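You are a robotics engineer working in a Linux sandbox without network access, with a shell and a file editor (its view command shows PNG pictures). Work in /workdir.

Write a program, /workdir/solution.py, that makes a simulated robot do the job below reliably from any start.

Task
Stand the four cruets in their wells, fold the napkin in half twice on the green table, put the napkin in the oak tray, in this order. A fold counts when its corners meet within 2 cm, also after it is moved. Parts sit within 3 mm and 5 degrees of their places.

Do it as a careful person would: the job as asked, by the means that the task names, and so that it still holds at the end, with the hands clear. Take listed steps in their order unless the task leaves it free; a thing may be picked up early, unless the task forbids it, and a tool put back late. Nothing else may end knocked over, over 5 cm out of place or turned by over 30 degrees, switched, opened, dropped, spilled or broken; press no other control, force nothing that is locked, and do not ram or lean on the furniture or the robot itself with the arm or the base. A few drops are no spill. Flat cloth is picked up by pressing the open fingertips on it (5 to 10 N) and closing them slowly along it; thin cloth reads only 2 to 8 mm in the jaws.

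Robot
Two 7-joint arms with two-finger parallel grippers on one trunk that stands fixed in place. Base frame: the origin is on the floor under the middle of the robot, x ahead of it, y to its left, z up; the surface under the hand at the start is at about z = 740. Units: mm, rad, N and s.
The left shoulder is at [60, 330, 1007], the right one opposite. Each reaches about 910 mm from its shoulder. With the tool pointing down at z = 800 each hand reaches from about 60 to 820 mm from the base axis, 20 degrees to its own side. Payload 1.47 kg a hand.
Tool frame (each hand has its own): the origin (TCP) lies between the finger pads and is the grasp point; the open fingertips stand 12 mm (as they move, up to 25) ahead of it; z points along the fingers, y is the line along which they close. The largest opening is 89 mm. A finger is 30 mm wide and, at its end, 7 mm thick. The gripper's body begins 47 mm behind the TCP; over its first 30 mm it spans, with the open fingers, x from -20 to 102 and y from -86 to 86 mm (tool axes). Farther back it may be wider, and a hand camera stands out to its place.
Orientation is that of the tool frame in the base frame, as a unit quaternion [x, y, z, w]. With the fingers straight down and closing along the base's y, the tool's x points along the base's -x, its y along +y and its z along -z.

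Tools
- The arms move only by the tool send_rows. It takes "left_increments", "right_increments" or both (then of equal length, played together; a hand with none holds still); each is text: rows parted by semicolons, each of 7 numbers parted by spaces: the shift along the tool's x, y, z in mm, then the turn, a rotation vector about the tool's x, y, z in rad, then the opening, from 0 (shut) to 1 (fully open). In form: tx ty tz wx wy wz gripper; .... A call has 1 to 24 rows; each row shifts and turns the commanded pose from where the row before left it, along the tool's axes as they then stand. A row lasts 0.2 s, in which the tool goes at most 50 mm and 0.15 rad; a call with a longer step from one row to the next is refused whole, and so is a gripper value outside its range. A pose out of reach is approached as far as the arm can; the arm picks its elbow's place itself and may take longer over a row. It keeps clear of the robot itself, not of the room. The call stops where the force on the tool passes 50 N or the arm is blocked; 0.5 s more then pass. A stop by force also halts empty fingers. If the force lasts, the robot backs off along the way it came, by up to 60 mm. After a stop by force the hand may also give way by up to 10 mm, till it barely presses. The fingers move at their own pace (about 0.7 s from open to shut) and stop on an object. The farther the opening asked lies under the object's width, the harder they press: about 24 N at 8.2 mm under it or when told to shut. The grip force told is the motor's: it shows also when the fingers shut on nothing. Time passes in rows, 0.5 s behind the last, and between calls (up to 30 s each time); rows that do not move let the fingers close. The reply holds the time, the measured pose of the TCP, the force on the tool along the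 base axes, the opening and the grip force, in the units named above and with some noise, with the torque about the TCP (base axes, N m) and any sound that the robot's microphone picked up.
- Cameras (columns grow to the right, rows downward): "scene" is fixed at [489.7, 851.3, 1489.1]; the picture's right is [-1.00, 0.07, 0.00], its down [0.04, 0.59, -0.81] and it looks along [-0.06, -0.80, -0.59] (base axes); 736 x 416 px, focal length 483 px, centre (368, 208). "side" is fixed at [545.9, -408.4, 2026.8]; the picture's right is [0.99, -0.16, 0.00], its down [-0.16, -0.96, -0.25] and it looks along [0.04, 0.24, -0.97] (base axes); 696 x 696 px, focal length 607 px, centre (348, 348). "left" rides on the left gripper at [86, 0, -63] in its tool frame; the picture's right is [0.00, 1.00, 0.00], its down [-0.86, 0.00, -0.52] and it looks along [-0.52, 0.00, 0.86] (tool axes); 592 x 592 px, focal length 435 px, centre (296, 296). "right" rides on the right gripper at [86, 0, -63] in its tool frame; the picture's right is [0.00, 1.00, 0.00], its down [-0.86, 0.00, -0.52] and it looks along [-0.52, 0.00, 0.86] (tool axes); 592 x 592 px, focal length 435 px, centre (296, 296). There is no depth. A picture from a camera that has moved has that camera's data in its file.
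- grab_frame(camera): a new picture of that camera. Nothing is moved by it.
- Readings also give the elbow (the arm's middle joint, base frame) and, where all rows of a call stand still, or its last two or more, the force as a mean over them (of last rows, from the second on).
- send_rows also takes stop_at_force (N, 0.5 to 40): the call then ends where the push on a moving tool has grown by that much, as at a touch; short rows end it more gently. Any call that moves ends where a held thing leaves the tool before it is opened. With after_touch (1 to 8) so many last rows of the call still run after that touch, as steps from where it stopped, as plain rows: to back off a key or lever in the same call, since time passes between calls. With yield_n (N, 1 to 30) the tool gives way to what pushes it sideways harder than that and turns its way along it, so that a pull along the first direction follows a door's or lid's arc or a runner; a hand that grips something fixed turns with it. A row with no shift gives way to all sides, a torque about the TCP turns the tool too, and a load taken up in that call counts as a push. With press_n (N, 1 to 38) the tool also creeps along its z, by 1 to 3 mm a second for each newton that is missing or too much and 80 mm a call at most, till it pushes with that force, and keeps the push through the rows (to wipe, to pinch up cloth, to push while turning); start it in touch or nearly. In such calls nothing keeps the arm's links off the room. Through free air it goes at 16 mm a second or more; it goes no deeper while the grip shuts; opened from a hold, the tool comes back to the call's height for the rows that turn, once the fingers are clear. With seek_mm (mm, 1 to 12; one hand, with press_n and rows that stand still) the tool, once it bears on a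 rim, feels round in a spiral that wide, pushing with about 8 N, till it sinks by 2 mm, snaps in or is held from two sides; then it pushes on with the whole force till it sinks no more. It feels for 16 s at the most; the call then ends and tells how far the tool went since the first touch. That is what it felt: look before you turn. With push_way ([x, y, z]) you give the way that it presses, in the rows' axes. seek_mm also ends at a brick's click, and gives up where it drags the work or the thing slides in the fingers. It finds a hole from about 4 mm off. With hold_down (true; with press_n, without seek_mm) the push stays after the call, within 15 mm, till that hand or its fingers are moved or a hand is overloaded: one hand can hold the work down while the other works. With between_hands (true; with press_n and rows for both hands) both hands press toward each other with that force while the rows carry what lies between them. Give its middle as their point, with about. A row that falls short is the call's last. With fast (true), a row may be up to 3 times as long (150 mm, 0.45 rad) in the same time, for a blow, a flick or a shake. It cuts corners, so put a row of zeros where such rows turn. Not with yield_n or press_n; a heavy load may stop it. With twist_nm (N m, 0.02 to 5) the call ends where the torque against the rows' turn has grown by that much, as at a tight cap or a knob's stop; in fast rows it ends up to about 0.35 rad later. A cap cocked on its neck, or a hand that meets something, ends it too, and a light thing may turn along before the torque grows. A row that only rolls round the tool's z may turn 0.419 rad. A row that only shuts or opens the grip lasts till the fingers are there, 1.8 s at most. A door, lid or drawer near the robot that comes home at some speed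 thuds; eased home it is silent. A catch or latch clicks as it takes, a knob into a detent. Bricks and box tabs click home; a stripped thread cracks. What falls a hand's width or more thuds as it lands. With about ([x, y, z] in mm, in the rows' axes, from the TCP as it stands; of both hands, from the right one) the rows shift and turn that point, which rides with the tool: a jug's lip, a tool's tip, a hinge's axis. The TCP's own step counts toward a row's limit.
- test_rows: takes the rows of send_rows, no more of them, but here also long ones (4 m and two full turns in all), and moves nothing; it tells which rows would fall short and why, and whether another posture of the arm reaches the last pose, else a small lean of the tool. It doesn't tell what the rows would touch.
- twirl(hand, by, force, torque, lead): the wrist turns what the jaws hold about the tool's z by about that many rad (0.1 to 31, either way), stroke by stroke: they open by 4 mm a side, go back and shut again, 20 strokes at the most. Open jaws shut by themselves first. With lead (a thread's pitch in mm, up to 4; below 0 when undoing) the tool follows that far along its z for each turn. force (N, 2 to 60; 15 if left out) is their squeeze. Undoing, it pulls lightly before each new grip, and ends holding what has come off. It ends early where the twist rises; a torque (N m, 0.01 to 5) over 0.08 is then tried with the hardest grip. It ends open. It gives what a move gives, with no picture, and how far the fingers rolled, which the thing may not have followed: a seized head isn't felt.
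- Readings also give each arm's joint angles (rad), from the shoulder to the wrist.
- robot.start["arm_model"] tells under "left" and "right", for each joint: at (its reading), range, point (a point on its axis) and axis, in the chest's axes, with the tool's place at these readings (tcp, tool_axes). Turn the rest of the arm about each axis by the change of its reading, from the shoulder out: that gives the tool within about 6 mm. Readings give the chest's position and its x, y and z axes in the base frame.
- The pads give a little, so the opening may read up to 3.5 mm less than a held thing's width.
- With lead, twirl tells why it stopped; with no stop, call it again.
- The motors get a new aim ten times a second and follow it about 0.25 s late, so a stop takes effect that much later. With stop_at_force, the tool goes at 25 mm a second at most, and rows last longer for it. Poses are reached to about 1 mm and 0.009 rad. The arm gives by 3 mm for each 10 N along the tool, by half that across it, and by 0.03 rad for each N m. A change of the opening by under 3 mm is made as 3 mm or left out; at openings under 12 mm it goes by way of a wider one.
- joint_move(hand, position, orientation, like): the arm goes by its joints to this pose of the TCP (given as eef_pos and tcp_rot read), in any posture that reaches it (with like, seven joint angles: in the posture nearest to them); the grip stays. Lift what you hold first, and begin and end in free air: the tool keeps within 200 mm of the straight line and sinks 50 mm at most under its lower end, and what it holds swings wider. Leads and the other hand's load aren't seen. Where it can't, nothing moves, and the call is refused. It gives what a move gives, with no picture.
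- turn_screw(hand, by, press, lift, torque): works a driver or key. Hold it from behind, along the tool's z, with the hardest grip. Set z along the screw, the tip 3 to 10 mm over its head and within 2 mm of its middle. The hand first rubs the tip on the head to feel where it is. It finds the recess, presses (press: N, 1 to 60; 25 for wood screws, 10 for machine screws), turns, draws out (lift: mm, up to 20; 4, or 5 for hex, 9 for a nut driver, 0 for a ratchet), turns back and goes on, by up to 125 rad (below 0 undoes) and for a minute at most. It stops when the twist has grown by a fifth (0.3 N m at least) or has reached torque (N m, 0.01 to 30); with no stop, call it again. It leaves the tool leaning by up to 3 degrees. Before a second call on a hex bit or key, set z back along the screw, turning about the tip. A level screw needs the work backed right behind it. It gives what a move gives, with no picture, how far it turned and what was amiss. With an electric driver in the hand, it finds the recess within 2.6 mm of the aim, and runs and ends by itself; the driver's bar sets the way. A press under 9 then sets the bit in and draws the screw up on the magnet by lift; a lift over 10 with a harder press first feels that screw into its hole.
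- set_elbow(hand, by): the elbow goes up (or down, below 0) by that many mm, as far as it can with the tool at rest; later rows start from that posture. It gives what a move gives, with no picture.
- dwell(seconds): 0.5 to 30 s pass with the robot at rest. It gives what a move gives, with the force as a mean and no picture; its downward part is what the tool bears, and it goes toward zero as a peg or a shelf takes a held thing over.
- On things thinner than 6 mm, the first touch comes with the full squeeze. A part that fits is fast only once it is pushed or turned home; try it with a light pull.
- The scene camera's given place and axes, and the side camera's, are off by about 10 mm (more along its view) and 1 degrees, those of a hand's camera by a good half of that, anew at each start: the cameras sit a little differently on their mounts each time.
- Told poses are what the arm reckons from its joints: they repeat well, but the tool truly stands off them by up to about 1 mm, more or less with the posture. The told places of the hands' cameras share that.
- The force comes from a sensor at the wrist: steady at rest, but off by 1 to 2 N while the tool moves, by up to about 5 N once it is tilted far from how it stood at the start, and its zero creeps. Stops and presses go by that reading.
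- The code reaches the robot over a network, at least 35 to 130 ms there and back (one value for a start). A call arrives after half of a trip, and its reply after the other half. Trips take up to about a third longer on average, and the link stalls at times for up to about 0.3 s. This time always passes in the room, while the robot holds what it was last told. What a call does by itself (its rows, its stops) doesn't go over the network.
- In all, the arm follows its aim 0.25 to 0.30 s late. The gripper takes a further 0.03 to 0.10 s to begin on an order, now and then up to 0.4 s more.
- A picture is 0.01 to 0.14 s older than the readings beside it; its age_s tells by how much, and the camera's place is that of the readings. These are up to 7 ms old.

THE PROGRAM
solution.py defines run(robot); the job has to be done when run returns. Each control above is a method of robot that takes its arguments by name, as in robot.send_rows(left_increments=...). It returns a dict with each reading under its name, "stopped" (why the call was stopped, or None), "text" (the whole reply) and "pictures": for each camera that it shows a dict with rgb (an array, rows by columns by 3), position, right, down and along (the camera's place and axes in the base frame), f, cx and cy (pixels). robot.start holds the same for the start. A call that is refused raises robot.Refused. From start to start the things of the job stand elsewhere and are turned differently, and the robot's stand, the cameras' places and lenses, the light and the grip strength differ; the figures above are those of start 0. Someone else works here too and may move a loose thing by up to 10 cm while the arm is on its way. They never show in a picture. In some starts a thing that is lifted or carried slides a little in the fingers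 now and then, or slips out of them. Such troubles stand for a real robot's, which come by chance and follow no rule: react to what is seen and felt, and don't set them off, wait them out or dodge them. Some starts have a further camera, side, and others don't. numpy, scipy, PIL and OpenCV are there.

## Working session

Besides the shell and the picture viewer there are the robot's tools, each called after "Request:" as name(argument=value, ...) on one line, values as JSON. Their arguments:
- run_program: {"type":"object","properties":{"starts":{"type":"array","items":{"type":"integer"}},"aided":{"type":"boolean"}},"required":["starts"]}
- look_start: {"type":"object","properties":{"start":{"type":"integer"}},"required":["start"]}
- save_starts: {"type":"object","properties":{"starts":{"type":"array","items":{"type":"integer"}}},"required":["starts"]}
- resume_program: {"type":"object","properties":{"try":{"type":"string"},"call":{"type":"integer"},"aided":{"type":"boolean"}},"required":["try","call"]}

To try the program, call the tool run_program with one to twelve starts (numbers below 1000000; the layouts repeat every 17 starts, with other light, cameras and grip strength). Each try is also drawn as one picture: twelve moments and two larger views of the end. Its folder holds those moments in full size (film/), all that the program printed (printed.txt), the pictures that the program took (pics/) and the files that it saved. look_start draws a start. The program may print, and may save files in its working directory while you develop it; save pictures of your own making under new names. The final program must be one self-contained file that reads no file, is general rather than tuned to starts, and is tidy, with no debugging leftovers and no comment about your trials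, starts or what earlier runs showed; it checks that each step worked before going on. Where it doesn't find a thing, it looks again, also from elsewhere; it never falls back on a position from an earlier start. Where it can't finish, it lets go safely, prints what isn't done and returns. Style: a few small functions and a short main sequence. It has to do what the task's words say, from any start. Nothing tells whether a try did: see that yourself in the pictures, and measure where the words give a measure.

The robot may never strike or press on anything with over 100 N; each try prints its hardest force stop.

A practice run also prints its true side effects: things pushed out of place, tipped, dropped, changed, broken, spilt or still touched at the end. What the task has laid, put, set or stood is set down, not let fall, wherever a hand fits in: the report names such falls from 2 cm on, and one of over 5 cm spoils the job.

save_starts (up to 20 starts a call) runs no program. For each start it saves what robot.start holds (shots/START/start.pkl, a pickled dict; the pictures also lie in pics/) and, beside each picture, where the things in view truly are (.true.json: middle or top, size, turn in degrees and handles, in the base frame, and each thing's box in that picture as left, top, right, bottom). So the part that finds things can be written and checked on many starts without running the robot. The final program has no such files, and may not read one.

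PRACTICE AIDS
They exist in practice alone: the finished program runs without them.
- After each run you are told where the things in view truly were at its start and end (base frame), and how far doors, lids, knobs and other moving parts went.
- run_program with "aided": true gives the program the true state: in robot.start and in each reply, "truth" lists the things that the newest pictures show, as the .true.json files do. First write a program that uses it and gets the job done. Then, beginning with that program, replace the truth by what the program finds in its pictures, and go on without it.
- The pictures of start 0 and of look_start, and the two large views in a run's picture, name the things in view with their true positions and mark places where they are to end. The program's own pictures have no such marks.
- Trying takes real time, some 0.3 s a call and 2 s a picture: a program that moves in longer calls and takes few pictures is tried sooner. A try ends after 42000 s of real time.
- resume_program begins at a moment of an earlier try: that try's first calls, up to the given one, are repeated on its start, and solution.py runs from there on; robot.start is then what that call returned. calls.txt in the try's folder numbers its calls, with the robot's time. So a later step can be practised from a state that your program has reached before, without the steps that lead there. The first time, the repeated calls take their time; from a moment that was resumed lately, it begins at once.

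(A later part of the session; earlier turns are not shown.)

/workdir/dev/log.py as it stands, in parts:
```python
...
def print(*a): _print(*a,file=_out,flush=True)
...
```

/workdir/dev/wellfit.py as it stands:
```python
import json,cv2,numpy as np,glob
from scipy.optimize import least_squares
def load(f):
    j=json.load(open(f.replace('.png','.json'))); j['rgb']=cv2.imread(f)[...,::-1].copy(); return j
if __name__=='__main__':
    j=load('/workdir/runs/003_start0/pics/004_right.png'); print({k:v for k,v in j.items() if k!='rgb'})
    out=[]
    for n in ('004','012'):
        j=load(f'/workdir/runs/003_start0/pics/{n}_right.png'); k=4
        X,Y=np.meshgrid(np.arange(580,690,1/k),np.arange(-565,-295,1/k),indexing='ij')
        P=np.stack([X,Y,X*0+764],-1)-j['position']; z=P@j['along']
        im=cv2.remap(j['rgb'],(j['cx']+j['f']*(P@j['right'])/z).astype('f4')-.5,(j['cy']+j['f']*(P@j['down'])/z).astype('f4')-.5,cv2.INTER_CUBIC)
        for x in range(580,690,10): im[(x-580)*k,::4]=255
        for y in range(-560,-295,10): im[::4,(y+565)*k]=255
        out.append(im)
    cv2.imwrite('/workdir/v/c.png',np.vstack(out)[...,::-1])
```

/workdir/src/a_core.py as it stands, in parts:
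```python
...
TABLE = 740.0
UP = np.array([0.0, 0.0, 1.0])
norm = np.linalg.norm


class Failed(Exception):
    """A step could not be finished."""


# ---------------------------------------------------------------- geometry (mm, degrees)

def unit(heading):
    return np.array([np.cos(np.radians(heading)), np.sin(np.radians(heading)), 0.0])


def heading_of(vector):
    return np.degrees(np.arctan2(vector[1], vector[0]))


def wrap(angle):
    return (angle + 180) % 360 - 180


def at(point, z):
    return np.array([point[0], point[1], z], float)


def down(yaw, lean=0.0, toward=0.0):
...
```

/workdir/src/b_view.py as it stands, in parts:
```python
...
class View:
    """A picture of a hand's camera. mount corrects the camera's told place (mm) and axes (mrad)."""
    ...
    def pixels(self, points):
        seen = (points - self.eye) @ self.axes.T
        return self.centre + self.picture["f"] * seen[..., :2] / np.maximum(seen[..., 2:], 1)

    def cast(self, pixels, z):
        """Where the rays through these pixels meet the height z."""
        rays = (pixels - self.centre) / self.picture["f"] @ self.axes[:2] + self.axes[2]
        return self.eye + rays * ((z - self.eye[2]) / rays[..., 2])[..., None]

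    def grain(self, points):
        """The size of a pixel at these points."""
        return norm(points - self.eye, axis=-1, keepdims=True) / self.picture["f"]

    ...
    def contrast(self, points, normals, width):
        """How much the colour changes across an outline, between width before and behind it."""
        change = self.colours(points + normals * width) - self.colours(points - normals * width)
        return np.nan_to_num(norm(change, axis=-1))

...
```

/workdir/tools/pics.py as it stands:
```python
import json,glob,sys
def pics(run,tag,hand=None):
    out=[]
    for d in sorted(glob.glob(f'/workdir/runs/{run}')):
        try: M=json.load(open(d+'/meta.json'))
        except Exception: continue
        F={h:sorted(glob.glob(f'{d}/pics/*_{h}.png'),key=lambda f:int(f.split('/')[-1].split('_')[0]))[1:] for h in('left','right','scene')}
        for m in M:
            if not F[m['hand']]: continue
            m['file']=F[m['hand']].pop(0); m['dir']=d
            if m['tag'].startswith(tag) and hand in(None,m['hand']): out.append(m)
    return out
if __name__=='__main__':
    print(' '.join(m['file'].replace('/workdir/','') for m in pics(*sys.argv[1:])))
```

View /workdir/v/a.png

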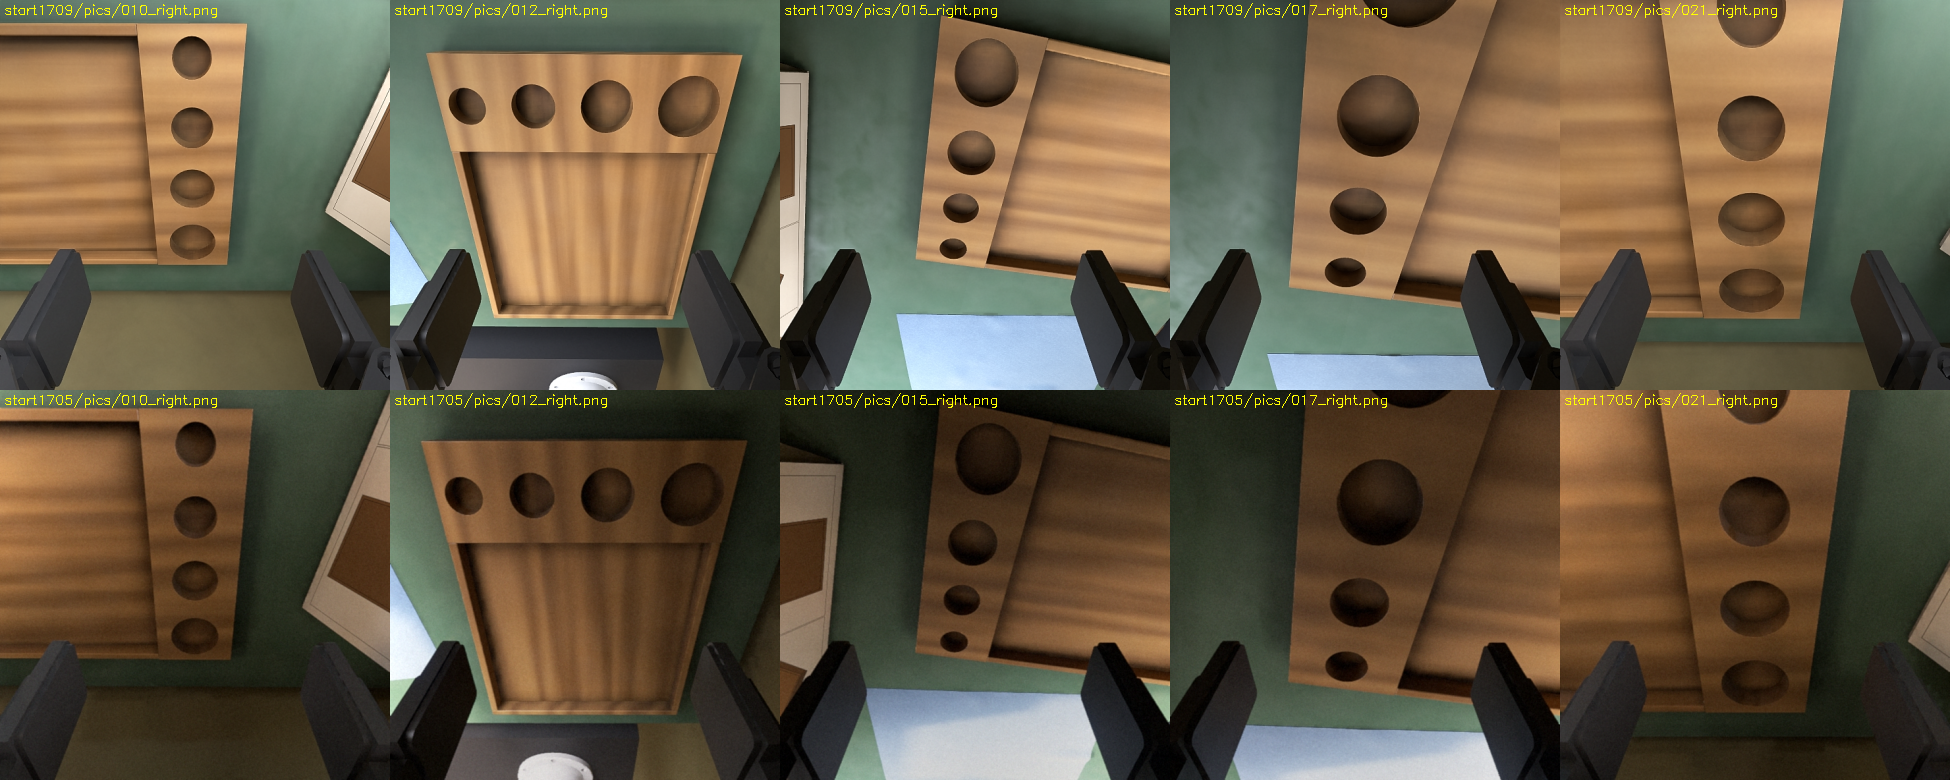

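```bash
cd /workdir; cat > src/c_tray.py <<'E'


def grid(centre, half, step):
    """Points of a level square around a point, as rows (along x) by columns (along y)."""
    steps = np.arange(-half, half + step / 2, step)
    return centre + np.stack(np.broadcast_arrays(steps[:, None], steps, 0.0), axis=-1)


def circle(count):
    return np.array([unit(angle) for angle in np.arange(count) * 360 / count])


def on_tray(tray, ahead, left, z):
    """A point given from the middle of the tray (x, y, yaw), whose wells lie ahead."""
    return at(tray, z) + unit(tray[2]) * ahead + unit(tray[2] + 90) * left


def well_of(tray, cruet):
    return on_tray(tray, WELLS_AHEAD, cruet.well, RIM)


def rims(tray, cruets=CRUETS, count=48):
    ring = circle(count)
    return (np.concatenate([well_of(tray, cruet) + ring * (cruet.radius + 1) for cruet in cruets]),
            np.tile(ring, (len(cruets), 1)))


def darkest_inside(view, points, normals, half, step):
    """The shift that puts an outline around something darker, and how well it does."""
    shifts = grid(np.zeros(3), half, step).reshape(-1, 1, 3)
    inside, outside = (view.colours(points + shifts + normals * side * 2).mean(axis=-1) for side in (-1, 1))
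    score = np.nan_to_num(np.clip(outside - inside, -0.25, 0.25)).mean(axis=1)
    return shifts[score.argmax(), 0], score.max()


def spot_tray(view):
    """The tray as (x, y, yaw): a wooden rectangle with table all round and a row of wells. None if not seen."""
    cell = 5.0
    points = grid(at(view.cast(view.centre, RIM), RIM), 450, cell)
    colours = view.colours(points)
    wood = np.nan_to_num(np.clip((colours[..., 0] - colours[..., 1]) / 0.25 - 0.4, -1, 1))
    best, patch = (-np.inf,), grid(np.zeros(3), 240, cell)
    for yaw in range(-90, 90, 3):
        out = np.maximum(abs(patch @ unit(yaw)) - TRAY_SIZE[0] / 2, abs(patch @ unit(yaw + 90)) - TRAY_SIZE[1] / 2)
        inner, border = out < 0, (out > 5) & (out < 35)
        score = cv2.filter2D(wood, -1, inner / inner.sum() - border / border.sum(), borderType=cv2.BORDER_CONSTANT)
        best = max(best, (score.max(), *points.reshape(-1, 3)[score.argmax()][:2], yaw))
    guesses = [np.add(best[1:], [0, 0, flip + turn]) for flip in (0, 180) for turn in (-3, 0, 3)]
    matches = [darkest_inside(view, *rims(guess, count=16), 24, 2) for guess in guesses]
    choice = np.argmax([score for _, score in matches])
    return guesses[choice] + matches[choice][0] if best[0] > 0.8 and matches[choice][1] > 0.06 else None


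def fit_mount(views, tray):
    """Find the tray and the place of the camera on its hand together. Gives the tray, or None."""
    mount, spread = views[0].mount, np.array([15, 15, 4, 6, 6, 8, 10, 10, 10])
    start = np.r_[tray, np.zeros(6)]
    mount[:] = 0
    seen = [(view, cruet, view.pixels(well_of(tray, cruet) + darkest_inside(view, *rims(tray, [cruet]), 26, 1)[0]))
            for view in views if view.eye[2] > RIM + 180 for cruet in CRUETS]

    def misses(values):
        mount[:] = values[3:]
        parts = [view.cast(pixel, RIM) - well_of(values[:3], cruet) for view, cruet, pixel in seen]
        return np.r_[np.ravel(parts), (values - start) / spread]

    def outline(_, values):
        mount[:] = values[3:]
        return rims(values[:3])
    values, share = fit(views, outline, least_squares(misses, start, loss="soft_l1").x, spread, (10, 6, 3, 2))
    mount[:] = values[3:] * (share > 0.7)
    return values[:3] if share > 0.7 else None
E
python - <<'E'
s=open('/workdir/src/a_core.py').read()
s=s.replace('''norm = np.linalg.norm

''','''norm = np.linalg.norm

TRAY_SIZE = 320.0, 240.0
RIM, FLOOR = TABLE + 24, TABLE + 8      # top of the tray; floor of its wells and of its compartment
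WELLS_AHEAD = 120.0                     # of the tray's middle
COMPARTMENT_AHEAD = -36.0
NAPKIN = 340.0


@dataclass(frozen=True)
class Cruet:
    name: str
    radius: float
    shoulder: float     # height up to which it has that radius
    top: float          # radius of its cap or cork
    height: float
    well: float         # place of its well in the row


CRUETS = (Cruet("salt shaker", 14.0, 58.0, 10.0, 62.0, 96.5),
          Cruet("pepper shaker", 17.0, 62.0, 13.0, 66.0, 41.5),
          Cruet("vinegar cruet", 20.5, 50.0, 9.5, 91.0, -19.5),
          Cruet("oil cruet", 24.0, 50.0, 9.5, 91.0, -87.5))

''')
open('/workdir/src/a_core.py','w').write(s)
E
cat > dev/base.py <<'E'
import sys,glob,pickle,time,os; sys.path[:0]=['/workdir/tools','/workdir/dev']
exec(''.join(open(f).read() for f in sorted(glob.glob('/workdir/src/*.py'))))
from pics import pics
from wellfit import load
np.set_printoptions(precision=2,suppress=True,linewidth=200)
def V(m,mount=None):
    j=load(m['file']); j['position']=np.array(j['position'])
    if mount is None: mount=CAL.get(m['dir'].split('/')[-1],np.zeros(6)).copy() if m['hand']=='right' else np.zeros(6)
    return View(j,mount)
CAL=pickle.load(open('/workdir/v/mounts.pkl','rb')) if os.path.exists('/workdir/v/mounts.pkl') else {}
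def tru(m,name,key='centre'):
    t=[t for t in m['truth'] if t['name']==name and key in t]; return t[0] if t else None
E
cat > dev/t_cal.py <<'E'
exec(open('/workdir/dev/base.py').read())
for d in sorted(glob.glob('/workdir/runs/012_*')):
    run=d.split('/')[-1]; mount=np.zeros(6); m0=pics(run,'tray')[0]; t0=time.time(); tray=spot_tray(V(m0,mount)); t1=time.time()
    tr=np.r_[tru(m0,'oak tray')['centre'][:2],0]
    ms=pics(run,'cal'); t=fit_mount([V(m,mount) for m in ms],tray); CAL[run]=mount.copy(); t2=time.time()
    m1=pics(run,'tray')[1]; e=spot_tray(V(m1,mount))
    m3=np.zeros(6); t3=fit_mount([V(ms[i],m3) for i in (0,1,2,4)],tray)
    print(run[-4:],tray-tr,t-tr,mount,'|',t3-t,m3-mount,'%.1f %.1f'%(t1-t0,t2-t1),'end',None if e is None else e-np.r_[tru(m1,'oak tray')['centre'][:2],0])
pickle.dump(CAL,open('/workdir/v/mounts.pkl','wb'))
E
python dev/t_cal.py
cat > dev/t_prof.py <<'E'
exec(open('/workdir/dev/base.py').read())
out=[]
for run in ('012_start1703','012_start1707'):
  row=[]
  for c in CRUETS:
    m=pics(run,'round '+c.name,'right')[0]; v=V(m); p=at(tru(m,c.name)['centre'],TABLE); to=at(v.eye-p,0); D=norm(to); to/=D; side=np.cross(UP,to); k=6
    Z,S=np.meshgrid(np.arange(100,-10,-1/k),np.arange(-32,32,1/k),indexing='ij')
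    P=p+S[...,None]*side+Z[...,None]*UP+to*c.radius**2/D
    px=v.pixels(P).astype('f4'); im=cv2.remap(v.picture['rgb'],px,None,cv2.INTER_CUBIC)
    for z in range(0,100,10): im[(100-z)*k,::5]=255
    for s in range(-30,31,10): im[::5,(s+32)*k]=255
    row.append(im)
  out.append(np.hstack(row))
cv2.imwrite('/workdir/v/a.png',np.vstack(out)[...,::-1])
E
python dev/t_prof.py
```

```text
1700 [-10.27  10.65   0.  ] [-0.49  0.59  0.19] [ 2.    4.32 -1.4   8.59 -9.99  5.13] | [-0.09 -0.23  0.12] [-0.53 -0.16 -0.03  0.77 -2.23  1.03] 0.3 0.9 end [-2.91  7.97 -3.  ]
1701 [ 0.1  -0.04  0.  ] [ 0.48  0.96 -0.11] [ 0.75 -3.41  0.25  6.01  3.37 -0.09] | [-0.06  0.15 -0.18] [-0.11  0.66 -0.06 -2.1  -0.23 -3.88] 0.3 1.1 end [-7.05 -7.56  0.  ]
1702 [-6.51 -2.64  0.  ] [-0.01  0.37 -0.03] [ 5.89  0.3  -3.7  -4.23  0.2   1.65] | [-0.03 -0.12  0.05] [-0.2  -0.03 -0.1   0.21 -0.91  0.72] 0.2 1.0 end [-15.05  -4.35 177.  ]
1703 [-1.52  3.93  0.  ] [0.4  0.17 0.11] [ 3.76  4.43  4.09 -9.79  1.68 -3.59] | [-0.21  0.16 -0.24] [-0.7   0.81  0.   -2.31 -2.27 -5.47] 0.4 1.2 end [-13.18  -5.44 177.  ]
1704 [-5.3   4.58  0.  ] [0.73 0.52 0.15] [ 5.69  3.98  2.89  2.68 -3.9   9.27] | [ 0.06  0.26 -0.19] [ 0.36  0.47  0.04 -1.73  1.61 -2.76] 0.2 1.0 end [-0.8   3.25  0.  ]
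1705 [1.53 0.06 0.  ] [ 0.48  1.43 -0.21] [ 0.83  1.32 -5.53 -2.34  4.51 -0.21] | [-0.05  0.05 -0.08] [-0.11  0.35  0.14 -1.31 -0.24 -1.87] 0.2 1.1 end [-10.55  -4.8  177.  ]
1706 [10.13  2.94  0.  ] [0.63 0.08 0.03] [-7.05 -0.75  1.2  10.03  1.69  6.4 ] | [ 0.18  0.47 -0.24] [ 1.18  0.13 -0.07 -0.78  4.96 -1.58] 0.4 1.0 end [ -8.19  -6.56 177.  ]
1707 [1.07 6.01 0.  ] [ 0.09  0.95 -0.09] [ 0.32  2.21 -1.52  5.05  4.62 -4.48] | [ 0.12  0.27 -0.14] [ 0.66  0.07 -0.07 -0.34  2.71 -0.98] 0.3 1.0 end [ 1.91 -5.89  3.  ]
1709 [-3.86  1.48  0.  ] [ 0.68  0.6  -0.01] [  1.17   0.18 -13.75   6.21  -3.16   2.89] | [ 0.08  0.39 -0.23] [ 0.75  0.39  0.09 -1.55  3.04 -2.49] 0.2 1.0 end [-10.76  -6.19 177.  ]
1710 [-1.2  -4.99  0.  ] [ 0.94  1.68 -0.1 ] [ 0.24 -0.59 -2.58 -6.67 -0.91 -0.94] | [ 0.02  0.23 -0.17] [ 0.18  0.44 -0.04 -1.51  0.93 -2.68] 0.2 1.0 end [-0.52  6.1  -3.  ]
1712 [-5.41 -6.59  0.  ] [ 0.34  1.67 -0.21] [ 8.98 -4.73 -1.94  0.38  4.94  1.03] | [ 0.1  -0.14  0.18] [ 0.3  -0.71  0.02  2.21  1.05  3.79] 0.3 1.2 end [ 1.63 -0.83  0.  ]
1716 [ 5.27 -1.71  0.  ] [ 0.6  -1.37  0.07] [-2.21  0.18 -1.33 -1.3   4.05  3.88] | [-0.08 -0.1   0.02] [-0.38  0.21  0.23 -0.82 -1.43 -0.45] 0.3 1.2 end [ 0.34 -8.11  3.  ]
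```

View /workdir/v/a.png

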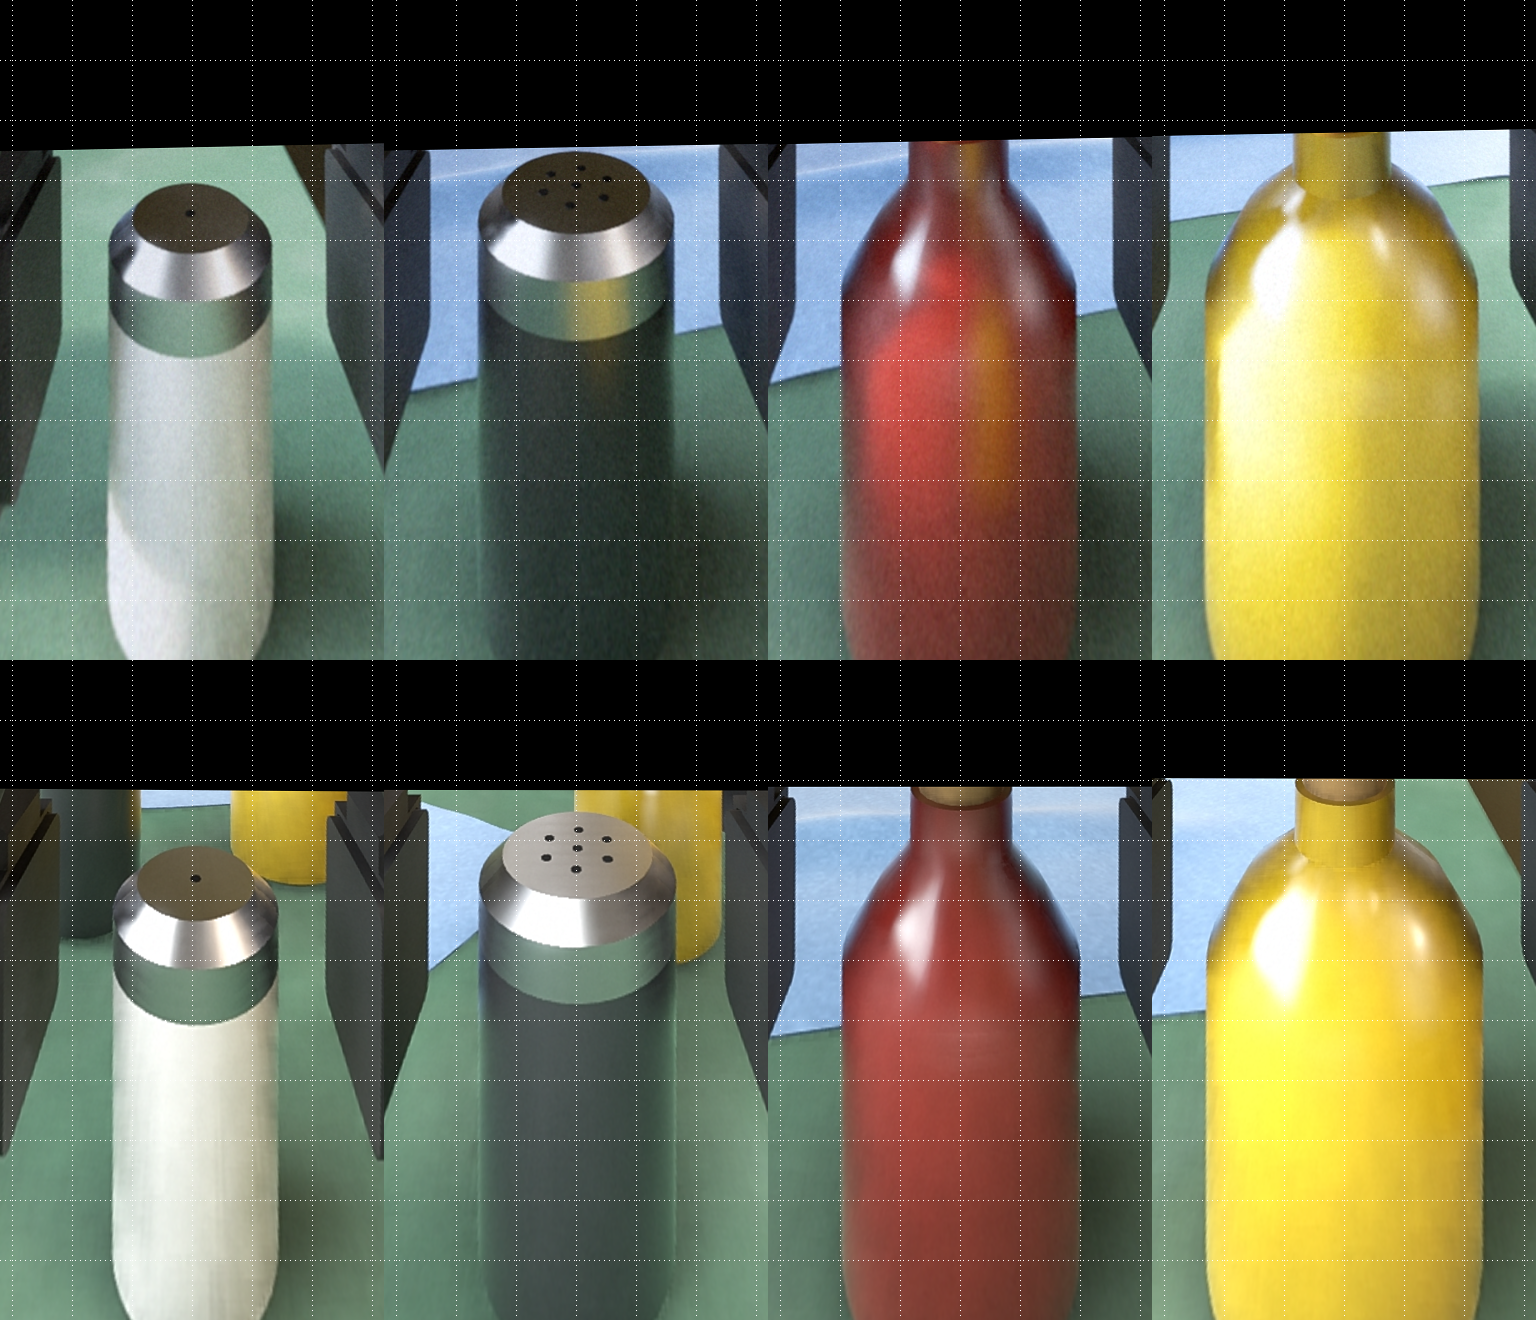

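```bash
cd /workdir; cat > src/d_cruet.py <<'E'


def around(view, feet, radius, height, angle):
    """Points on upright cylinders that stand at feet, by the angle from the camera's side; and their normals."""
    toward = view.eye - feet
    angle = np.arctan2(toward[..., 1:2], toward[..., :1]) + np.radians(angle)
    normals = np.stack([np.cos(angle), np.sin(angle), 0 * angle], axis=-1)
    return feet[..., None, :] + normals * np.reshape(radius, (-1, 1)) + UP * np.reshape(height, (-1, 1)), normals


def silhouette(view, cruet, feet, count=10):
    """The edges that a standing cruet shows: foot, sides, top and the rim of a shaker's cap."""
    front, whole = np.linspace(-70, 70, count), np.arange(2 * count) * 180 / count
    graze = np.degrees(np.arccos(min(0.9, cruet.radius / np.median(norm((view.eye - feet)[..., :2], axis=-1)))))
    parts = [(cruet.radius, 0.5, front), (cruet.top, cruet.height, whole)]
    parts += [(cruet.radius, np.linspace(8, cruet.shoulder, count), angle) for angle in (-graze, graze)]
    if cruet.shaker:
        parts += [(cruet.radius, cruet.shoulder, whole * 0.75 - 128), (cruet.radius, cruet.shoulder - 10, front)]
    else:
        parts += [(cruet.radius, cruet.shoulder, side * np.linspace(95, 120, count // 3)) for side in (-1, 1)]
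    return around(view, feet, *np.concatenate([np.broadcast_arrays(*part) for part in parts], axis=1))


def likeness(view, cruet, feet):
    """How much the picture looks like this cruet standing at each of the places, from 0 to 1."""
    points, normals = silhouette(view, cruet, feet, 6)
    width = np.maximum(2.0, 1.8 * view.grain(points))
    edges = np.tanh(view.contrast(points, normals, width) / 0.3).mean(axis=-1)
    body = view.colours(around(view, feet, cruet.radius, np.repeat([10, 22, 34], 3), np.tile([-40, 0, 40], 3))[0])
    ground = view.colours(around(view, feet, cruet.radius + 12, 0, np.linspace(-100, 100, 9))[0])
    body, beside = np.median(body, axis=-2), np.median(ground, axis=-2)
    red, yellow, light = body[:, 0] - body[:, 1], body[:, 1] - body[:, 2], np.mean(body - beside, axis=-1)
    shown = {"white": np.minimum(light + 0.25, 0.45 - np.maximum(red, yellow)),
             "black": np.minimum(-light, 0.45 - np.maximum(red, yellow)),
             "red": red - 0.2, "yellow": np.minimum(yellow - 0.2, 0.6 - red)}[cruet.colour]
    on_table = np.mean(np.maximum(ground[..., 1], ground[..., 2]) > ground[..., 0] + 0.04, axis=-1)
    return np.nan_to_num(edges * np.clip(shown / 0.2, 0, 1) * np.clip(on_table * 2, 0, 1))


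def spot_cruet(view, cruet, centre, half):
    """The foot of a cruet that stands on the table within half of centre. None if not seen."""
    feet = grid(at(centre, TABLE), half, 3.0).reshape(-1, 3)
    score = likeness(view, cruet, feet)
    if score.max() < 0.5:
        return None
    foot, share = fit([view], lambda _, foot: silhouette(view, cruet, foot), feet[score.argmax()], np.array([5, 5, 0.01]))
    return foot
E
python - <<'E'
s=open('/workdir/src/a_core.py').read()
a=s.index('@dataclass'); e=s.index('class Failed')
s=s[:a]+'''@dataclass(frozen=True)
class Cruet:
    name: str
    colour: str
    radius: float
    shoulder: float     # height up to which it has that radius
    top: float          # radius of its cap or cork
    height: float
    well: float         # place of its well in the row

    @property
    def shaker(self):
        return self.name.endswith("shaker")


CRUETS = (Cruet("salt shaker", "white", 14.0, 58.0, 10.0, 62.0, 96.5),
          Cruet("pepper shaker", "black", 17.0, 62.0, 13.0, 66.0, 41.5),
          Cruet("vinegar cruet", "red", 20.5, 52.0, 9.5, 91.0, -19.5),
          Cruet("oil cruet", "yellow", 24.0, 52.0, 9.5, 91.0, -87.5))


'''+s[e:]
open('/workdir/src/a_core.py','w').write(s)
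E
cat > dev/t_prof2.py <<'E'
exec(open('/workdir/dev/base.py').read())
import dataclasses
for c in CRUETS:
  for tag in ('over ','round '):
    R=[]
    for m in pics('012*',tag+c.name,'right'):
        v=V(m); t=tru(m,c.name); p=at(t['centre'],TABLE)
        def outline(view,x): return silhouette(view,dataclasses.replace(c,radius=x[3],shoulder=x[4],top=x[5],height=x[6]),x[:3],14)
        x,q=fit([v],outline,np.r_[p,c.radius,c.shoulder,c.top,c.height],np.array([1,1,.5,1,2,2,1]),(8,4,2))
        R.append(np.r_[x[:3]-p,x[3:],q])
    print(c.name,tag,np.median(R,0),np.std(R,0))
E
python dev/t_prof2.py
```

```text
salt shaker over  [-0.05 -0.4  -0.01 14.16 56.96  9.95 61.22  0.85] [0.69 0.51 0.03 0.1  1.24 0.12 0.31 0.1 ]
salt shaker round  [-0.29 -0.82  0.05 14.14 57.47 10.01 61.61  0.86] [0.75 0.64 0.06 0.07 0.52 0.51 0.27 0.16]
pepper shaker over  [-0.06 -0.83 -0.02 17.08 61.08 13.   65.3   0.81] [0.85 0.69 0.04 0.21 1.12 0.2  1.06 0.03]
pepper shaker round  [-0.09 -1.36  0.06 17.16 61.17 13.12 65.46  0.81] [0.91 0.6  0.06 0.1  0.22 0.17 0.31 0.05]
vinegar cruet over  [ 0.39 -0.71 -0.01 20.85 48.02  9.18 89.68  0.96] [0.75 0.62 0.02 0.16 0.72 0.05 0.46 0.02]
vinegar cruet round  [ 0.15 -1.    0.07 20.58 49.96  9.5  91.    0.61] [0.77 0.69 0.05 0.07 1.11 0.   0.   0.03]
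oil cruet over  [ 0.32 -0.67 -0.01 24.34 48.09  9.13 89.73  0.97] [0.75 0.66 0.03 0.11 0.64 0.07 0.5  0.02]
oil cruet round  [ 0.28 -0.59  0.06 24.3  50.25  9.5  91.    0.58] [0.83 0.79 0.04 0.12 1.12 0.06 0.04 0.04]
```

```bash
cd /workdir; python - <<'E'
s=open('/workdir/src/a_core.py').read()
s=s.replace('14.0, 58.0, 10.0, 62.0,','14.0, 57.5, 10.0, 61.5,').replace('17.0, 62.0, 13.0, 66.0,','17.0, 61.5, 13.0, 65.5,').replace('20.5, 52.0, 9.5, 91.0,','20.5, 49.5, 9.2, 90.0,').replace('24.0, 52.0, 9.5, 91.0,','24.0, 49.5, 9.2, 90.0,')
open('/workdir/src/a_core.py','w').write(s)
E
cat > dev/t_det.py <<'E'
exec(open('/workdir/dev/base.py').read())
run=sys.argv[1]
def test(m,c,centre,half):
    v=V(m); t=tru(m,c.name); feet=grid(at(centre,TABLE),half,3.).reshape(-1,3); s=likeness(v,c,feet)
    if t is None: return np.nan,s.max(),np.nan,np.nan
    p=at(t['centre'],TABLE); near=norm(feet-p,axis=1)<22
    f=feet[s.argmax()]; f,q=fit([v],lambda _,x:silhouette(v,c,x),f,np.array([5,5,.01]))
    return s[near].max(),s[~near].max(),norm(f-p),q
for c in CRUETS:
    t0=time.time(); R=np.array([test(m,c,[520,230],330) for m in pics(run,'cruets')]); print(c.name,'survey %.1f'%((time.time()-t0)/len(R))); print(R.T)
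    for tag in ('over ','round '):
      for h in ('left','right'):
        R=np.array([test(m,c,m['pos'],130) for m in pics(run,tag+c.name,h)]); print('  ',tag,h,'true min',np.sort(R[:,0])[:3],'false',np.sort(R[:,1])[-3:],'err',np.sort(R[:,2])[-3:],'q',np.sort(R[:,3])[:2])
E
python dev/t_det.py '012*'
```

```text
salt shaker survey 1.0
[[ 0.9   0.88  0.82  0.75  0.69  0.77  0.79  0.74  0.84  0.89  0.85  0.76]
 [ 0.58  0.59  0.7   0.68  0.57  0.65  0.58  0.62  0.62  0.61  0.65  0.68]
 [ 9.    6.17 10.45 11.8   5.23  8.4   8.55  1.26 12.23  5.58  6.83  9.14]
 [ 0.88  0.94  0.71  0.82  0.85  0.88  0.82  0.89  0.86  0.66  0.75  0.88]]
   over  left true min [0.82 0.84 0.84] false [0.57 0.6  0.63] err [7.27 8.21 9.38] q [0.51 0.51]
   over  right true min [0.83 0.83 0.84] false [0.65 0.65 0.65] err [1.31 1.79 2.24] q [0.54 0.84]
   round  left true min [0.73 0.77 0.79] false [0.66 0.66 0.69] err [ 8.43  8.99 10.4 ] q [0.26 0.34]
   round  right true min [0.04 0.9  0.9 ] false [0.64 0.67 0.72] err [ 1.94  2.19 50.19] q [0.33 0.46]
pepper shaker survey 0.9
[[  0.89   0.87   0.67   0.75   0.84   0.91   0.81   0.8    0.84   0.78   0.93   0.86]
 [  0.57   0.7    0.8    0.76   0.69   0.73   0.67   0.62   0.65   0.61   0.68   0.73]
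 [  9.8    5.32  71.06 219.52   6.52  11.71  10.83   2.74   8.43   6.85  14.39   8.84]
 [  0.84   0.85   0.61   0.57   0.85   0.9    0.86   0.81   0.9    0.74   0.86   0.85]]
   over  left true min [0.68 0.72 0.77] false [0.59 0.62 0.63] err [7.85 9.27 9.45] q [0.38 0.53]
   over  right true min [0.79 0.81 0.82] false [0.56 0.58 0.65] err [1.47 1.62 1.88] q [0.69 0.8 ]
   round  left true min [0.49 0.73 0.75] false [0.64 0.66 0.67] err [10.14 13.07 20.77] q [0.23 0.29]
   round  right true min [0.84 0.86 0.86] false [0.68 0.68 0.7 ] err [1.89 1.94 3.12] q [0.49 0.56]
vinegar cruet survey 0.6
[[ 0.93  0.96  0.88  0.93  0.94  0.9   0.87  0.95  0.87  0.94  0.94  0.87]
 [ 0.44  0.3   0.41  0.38  0.43  0.47  0.54  0.35  0.53  0.41  0.45  0.51]
 [ 9.66  4.76  7.26  0.86  4.26  6.89 14.22  3.81 10.57  2.87  9.98  8.3 ]
 [ 0.95  0.95  0.71  0.7   0.96  0.91  0.93  0.84  0.91  0.8   0.98  0.88]]
   over  left true min [0.53 0.76 0.81] false [0.4  0.41 0.44] err [ 8.28  9.55 11.13] q [0.48 0.52]
   over  right true min [0.77 0.84 0.86] false [0.38 0.38 0.46] err [1.15 1.2  2.58] q [0.88 0.95]
   round  left true min [0.44 0.49 0.56] false [0.47 0.48 0.49] err [ 8.55 11.24 54.4 ] q [0.29 0.32]
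   round  right true min [0.62 0.62 0.63] false [0.46 0.47 0.51] err [1.31 1.48 2.95] q [0.55 0.57]
oil cruet survey 0.7
[[ 0.98  0.92  0.87  0.94  0.92  0.93  0.91  0.93  0.76  0.96  0.94  0.95]
 [ 0.49  0.46  0.65  0.46  0.5   0.47  0.74  0.4   0.67  0.47  0.52  0.5 ]
 [ 8.59  5.36  4.17  7.93  8.22  8.42 14.97  4.02 16.73  4.46 10.72  9.53]
 [ 1.    0.98  0.73  0.88  1.    0.95  0.88  0.96  0.75  0.95  0.86  1.  ]]
   over  left true min [0.62 0.84 0.86] false [0.4  0.41 0.51] err [ 6.89  9.3  10.93] q [0.43 0.45]
   over  right true min [0.91 0.92 0.93] false [0.46 0.48 0.48] err [1.06 1.4  2.6 ] q [0.75 0.91]
   round  left true min [0.49 0.5  0.52] false [0.5  0.5  0.54] err [ 9.03 10.62 55.96] q [0.27 0.3 ]
   round  right true min [0.62 0.63 0.64] false [0.45 0.46 0.47] err [1.25 1.26 2.77] q [0.57 0.59]
```

```bash
cd /workdir; python - <<'E'
s=open('/workdir/src/d_cruet.py').read()
s=s.replace('''    edges = np.tanh(view.contrast(points, normals, width) / 0.3).mean(axis=-1)
''','''    tangents = np.gradient(points, axis=-2)
    along = view.contrast(points, tangents / norm(tangents, axis=-1, keepdims=True), width)
    edges = np.tanh(np.maximum(view.contrast(points, normals, width) - along * KA, 0) / KT).mean(axis=-1)
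''').replace("np.maximum(2.0, 1.8 * view.grain(points))","np.maximum(KW, KW * view.grain(points))")
open('/workdir/src/d_cruet.py','w').write(s+"KA,KT,KW=1,.15,1.6\n")
E
cat > dev/t_left.py <<'E'
exec(open('/workdir/dev/base.py').read())
# offline left calibration against the truth
for d in sorted(glob.glob('/workdir/runs/012_*')):
    run=d.split('/')[-1]; mount=np.zeros(6); S=[]
    for m in pics(run,'over','left'):
        c=[c for c in CRUETS if c.name in m['tag']][0]; v=V(m,mount); p=at(tru(m,c.name)['centre'],TABLE)
        feet=grid(p,18,2.).reshape(-1,3); f=feet[likeness(v,c,feet).argmax()]
        f,q=fit([v],lambda _,x:silhouette(v,c,x),f,np.array([9,9,9]),(8,6,4,3,2)); S.append((p-f)@v.told.T)
    CAL[run+'L']=np.r_[np.median(S,0),0,0,0]; print(run,np.array(S).round(1).tolist())
pickle.dump(CAL,open('/workdir/v/mounts.pkl','wb'))
E
python dev/t_left.py
sed -i "s/    if mount is None: .*/    if mount is None: mount=CAL.get(m['dir'].split('\/')[-1]+('L' if m['hand']=='left' and m['tag']!='cruets' else '' if m['hand']=='right' else 'x'),np.zeros(6)).copy()/" dev/base.py; python dev/t_det.py '012*'
```

```text
012_start1700 [[2.8, -4.6, -7.0], [1.5, -5.5, -8.2], [2.3, -4.4, -6.3]]
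012_start1701 [[-2.4, 2.0, 1.9], [-2.0, 1.4, 0.6]]
012_start1702 [[2.6, 5.6, -3.8], [3.0, 5.7, -6.6], [2.2, 5.3, -4.6], [2.6, 5.4, -4.7]]
012_start1703 [[4.7, -0.1, -16.5], [5.6, 0.0, -15.7], [4.5, 0.6, -14.5]]
012_start1704 [[0.3, -0.9, 5.6], [-0.5, -1.4, 4.3], [0.6, -0.9, 6.4]]
012_start1705 [[-2.9, -2.7, 4.0], [-3.1, -2.9, 2.7]]
012_start1706 [[-6.7, -3.4, 5.2], [-7.0, -3.5, 3.9], [-6.7, -3.3, 4.8], [-7.1, -2.9, 5.7]]
012_start1707 [[1.9, -1.6, -7.7], [1.4, -2.2, -8.0]]
012_start1709 [[6.6, 4.9, 8.0], [6.3, 4.8, 8.4], [6.2, 4.8, 7.8], [6.5, 4.6, 8.7]]
012_start1710 [[-0.4, -3.4, -11.5]]
012_start1712 [[2.6, -2.9, 11.1], [1.7, -3.7, 8.0], [1.3, -3.1, 11.0]]
012_start1716 [[1.8, -7.8, -8.3], [2.2, -9.0, -8.3], [2.7, -9.1, -6.5]]
salt shaker survey 1.3
[[ 0.83  0.81  0.58  0.59  0.56  0.62  0.65  0.69  0.77  0.79  0.71  0.65]
 [ 0.43  0.52  0.5   0.52  0.44  0.5   0.42  0.52  0.41  0.52  0.46  0.54]
 [ 8.89  6.17 10.6  11.8   5.23  8.36  8.5   1.26 12.23  7.4   6.83  9.14]
 [ 0.86  0.94  0.7   0.82  0.85  0.9   0.85  0.89  0.86  0.81  0.75  0.88]]
   over  left true min [0.64 0.66 0.76] false [0.42 0.44 0.44] err [0.21 0.37 0.56] q [0.82 0.84]
   over  right true min [0.7  0.71 0.75] false [0.46 0.48 0.51] err [1.33 1.79 2.24] q [0.54 0.84]
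   round  left true min [0.63 0.63 0.64] false [0.46 0.47 0.48] err [0.65 0.74 0.82] q [0.68 0.7 ]
   round  right true min [0.02 0.65 0.68] false [0.43 0.44 0.44] err [ 1.94  2.19 56.49] q [0.3  0.46]
pepper shaker survey 1.4
[[ 0.81  0.81  0.54  0.67  0.72  0.78  0.73  0.75  0.73  0.72  0.82  0.82]
 [ 0.46  0.54  0.61  0.63  0.5   0.55  0.52  0.53  0.47  0.48  0.58  0.59]
 [ 9.8   5.32 67.52  2.84  6.52 11.71 10.89  2.74  8.39  6.85 14.39  8.84]
 [ 0.84  0.85  0.61  0.8   0.85  0.9   0.86  0.81  0.9   0.74  0.86  0.85]]
   over  left true min [0.69 0.7  0.75] false [0.43 0.43 0.49] err [0.85 0.88 1.43] q [0.79 0.79]
   over  right true min [0.62 0.69 0.7 ] false [0.47 0.48 0.51] err [1.48 1.62 1.88] q [0.69 0.8 ]
   round  left true min [0.1  0.61 0.68] false [0.47 0.48 0.52] err [ 1.02  1.53 55.8 ] q [0.16 0.6 ]
   round  right true min [0.63 0.65 0.68] false [0.44 0.47 0.48] err [1.81 1.89 1.94] q [0.56 0.62]
vinegar cruet survey 1.1
[[ 0.83  0.85  0.72  0.81  0.85  0.77  0.7   0.82  0.71  0.83  0.81  0.71]
 [ 0.35  0.23  0.32  0.35  0.36  0.36  0.38  0.3   0.39  0.34  0.36  0.35]
 [ 9.66  4.76  7.26  0.86  4.26  6.89 14.22  3.81 10.57  2.87  9.98  9.96]
 [ 0.95  0.95  0.71  0.7   0.96  0.91  0.93  0.84  0.91  0.8   0.98  0.82]]
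   over  left true min [0.58 0.62 0.73] false [0.27 0.28 0.31] err [0.52 0.94 1.2 ] q [0.8 0.8]
   over  right true min [0.72 0.73 0.76] false [0.28 0.28 0.35] err [1.15 1.2  2.55] q [0.88 0.95]
   round  left true min [0.46 0.48 0.48] false [0.36 0.36 0.41] err [0.89 1.05 1.09] q [0.54 0.57]
   round  right true min [0.49 0.49 0.5 ] false [0.35 0.39 0.41] err [1.31 1.48 2.95] q [0.55 0.57]
oil cruet survey 1.1
[[ 0.85  0.81  0.67  0.82  0.71  0.8   0.73  0.82  0.59  0.76  0.81  0.8 ]
 [ 0.38  0.34  0.44  0.32  0.35  0.37  0.5   0.3   0.5   0.41  0.35  0.35]
 [ 8.59  5.41  4.1   7.93  8.24  8.42 14.83  4.02 16.84  4.46 10.72  9.49]
 [ 1.    0.98  0.75  0.88  1.    0.95  0.89  0.96  0.8   0.95  0.86  1.  ]]
   over  left true min [0.58 0.73 0.74] false [0.29 0.31 0.31] err [0.54 0.54 0.62] q [0.95 0.95]
   over  right true min [0.75 0.76 0.76] false [0.34 0.35 0.36] err [1.06 1.49 2.6 ] q [0.75 0.91]
   round  left true min [0.49 0.49 0.5 ] false [0.33 0.35 0.37] err [0.68 0.7  0.98] q [0.54 0.55]
   round  right true min [0.5 0.5 0.5] false [0.33 0.34 0.37] err [1.25 1.25 2.65] q [0.54 0.59]
```

```bash
cd /workdir; cat > dev/t_bad.py <<'E'
exec(open('/workdir/dev/base.py').read())
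ims=[]
for c in CRUETS[:2]:
    for tag in ('round ','over ','cruets'):
        for m in pics('012*',tag+c.name*(tag!='cruets')):
            v=V(m); p=at(tru(m,c.name)['centre'],TABLE); feet=grid(p,130 if tag!='cruets' else 330,3.).reshape(-1,3); s=likeness(v,c,feet); near=norm(feet-p,axis=1)<22
            if s[near].max()<s[~near].max()+0.12:
                im=v.picture['rgb'].copy()
                for f,col in((feet[near][s[near].argmax()],(0,255,0)),(feet[~near][s[~near].argmax()],(255,0,255))):
                    for q in v.pixels(silhouette(v,c,f)[0]): cv2.circle(im,tuple(int(x) for x in q),1,col,-1)
                cv2.putText(im,'%s %s %.2f %.2f'%(m['dir'][-4:],c.name,s[near].max(),s[~near].max()),(5,20),0,.7,(255,255,0),2); ims.append(im)
ims=ims[:9]
while len(ims)%3: ims.append(ims[0]*0)
cv2.imwrite('/workdir/v/a.png',np.vstack([np.hstack(ims[i:i+3]) for i in range(0,len(ims),3)])[...,::-1])
E
python dev/t_bad.py
```

```text
(no output)
```

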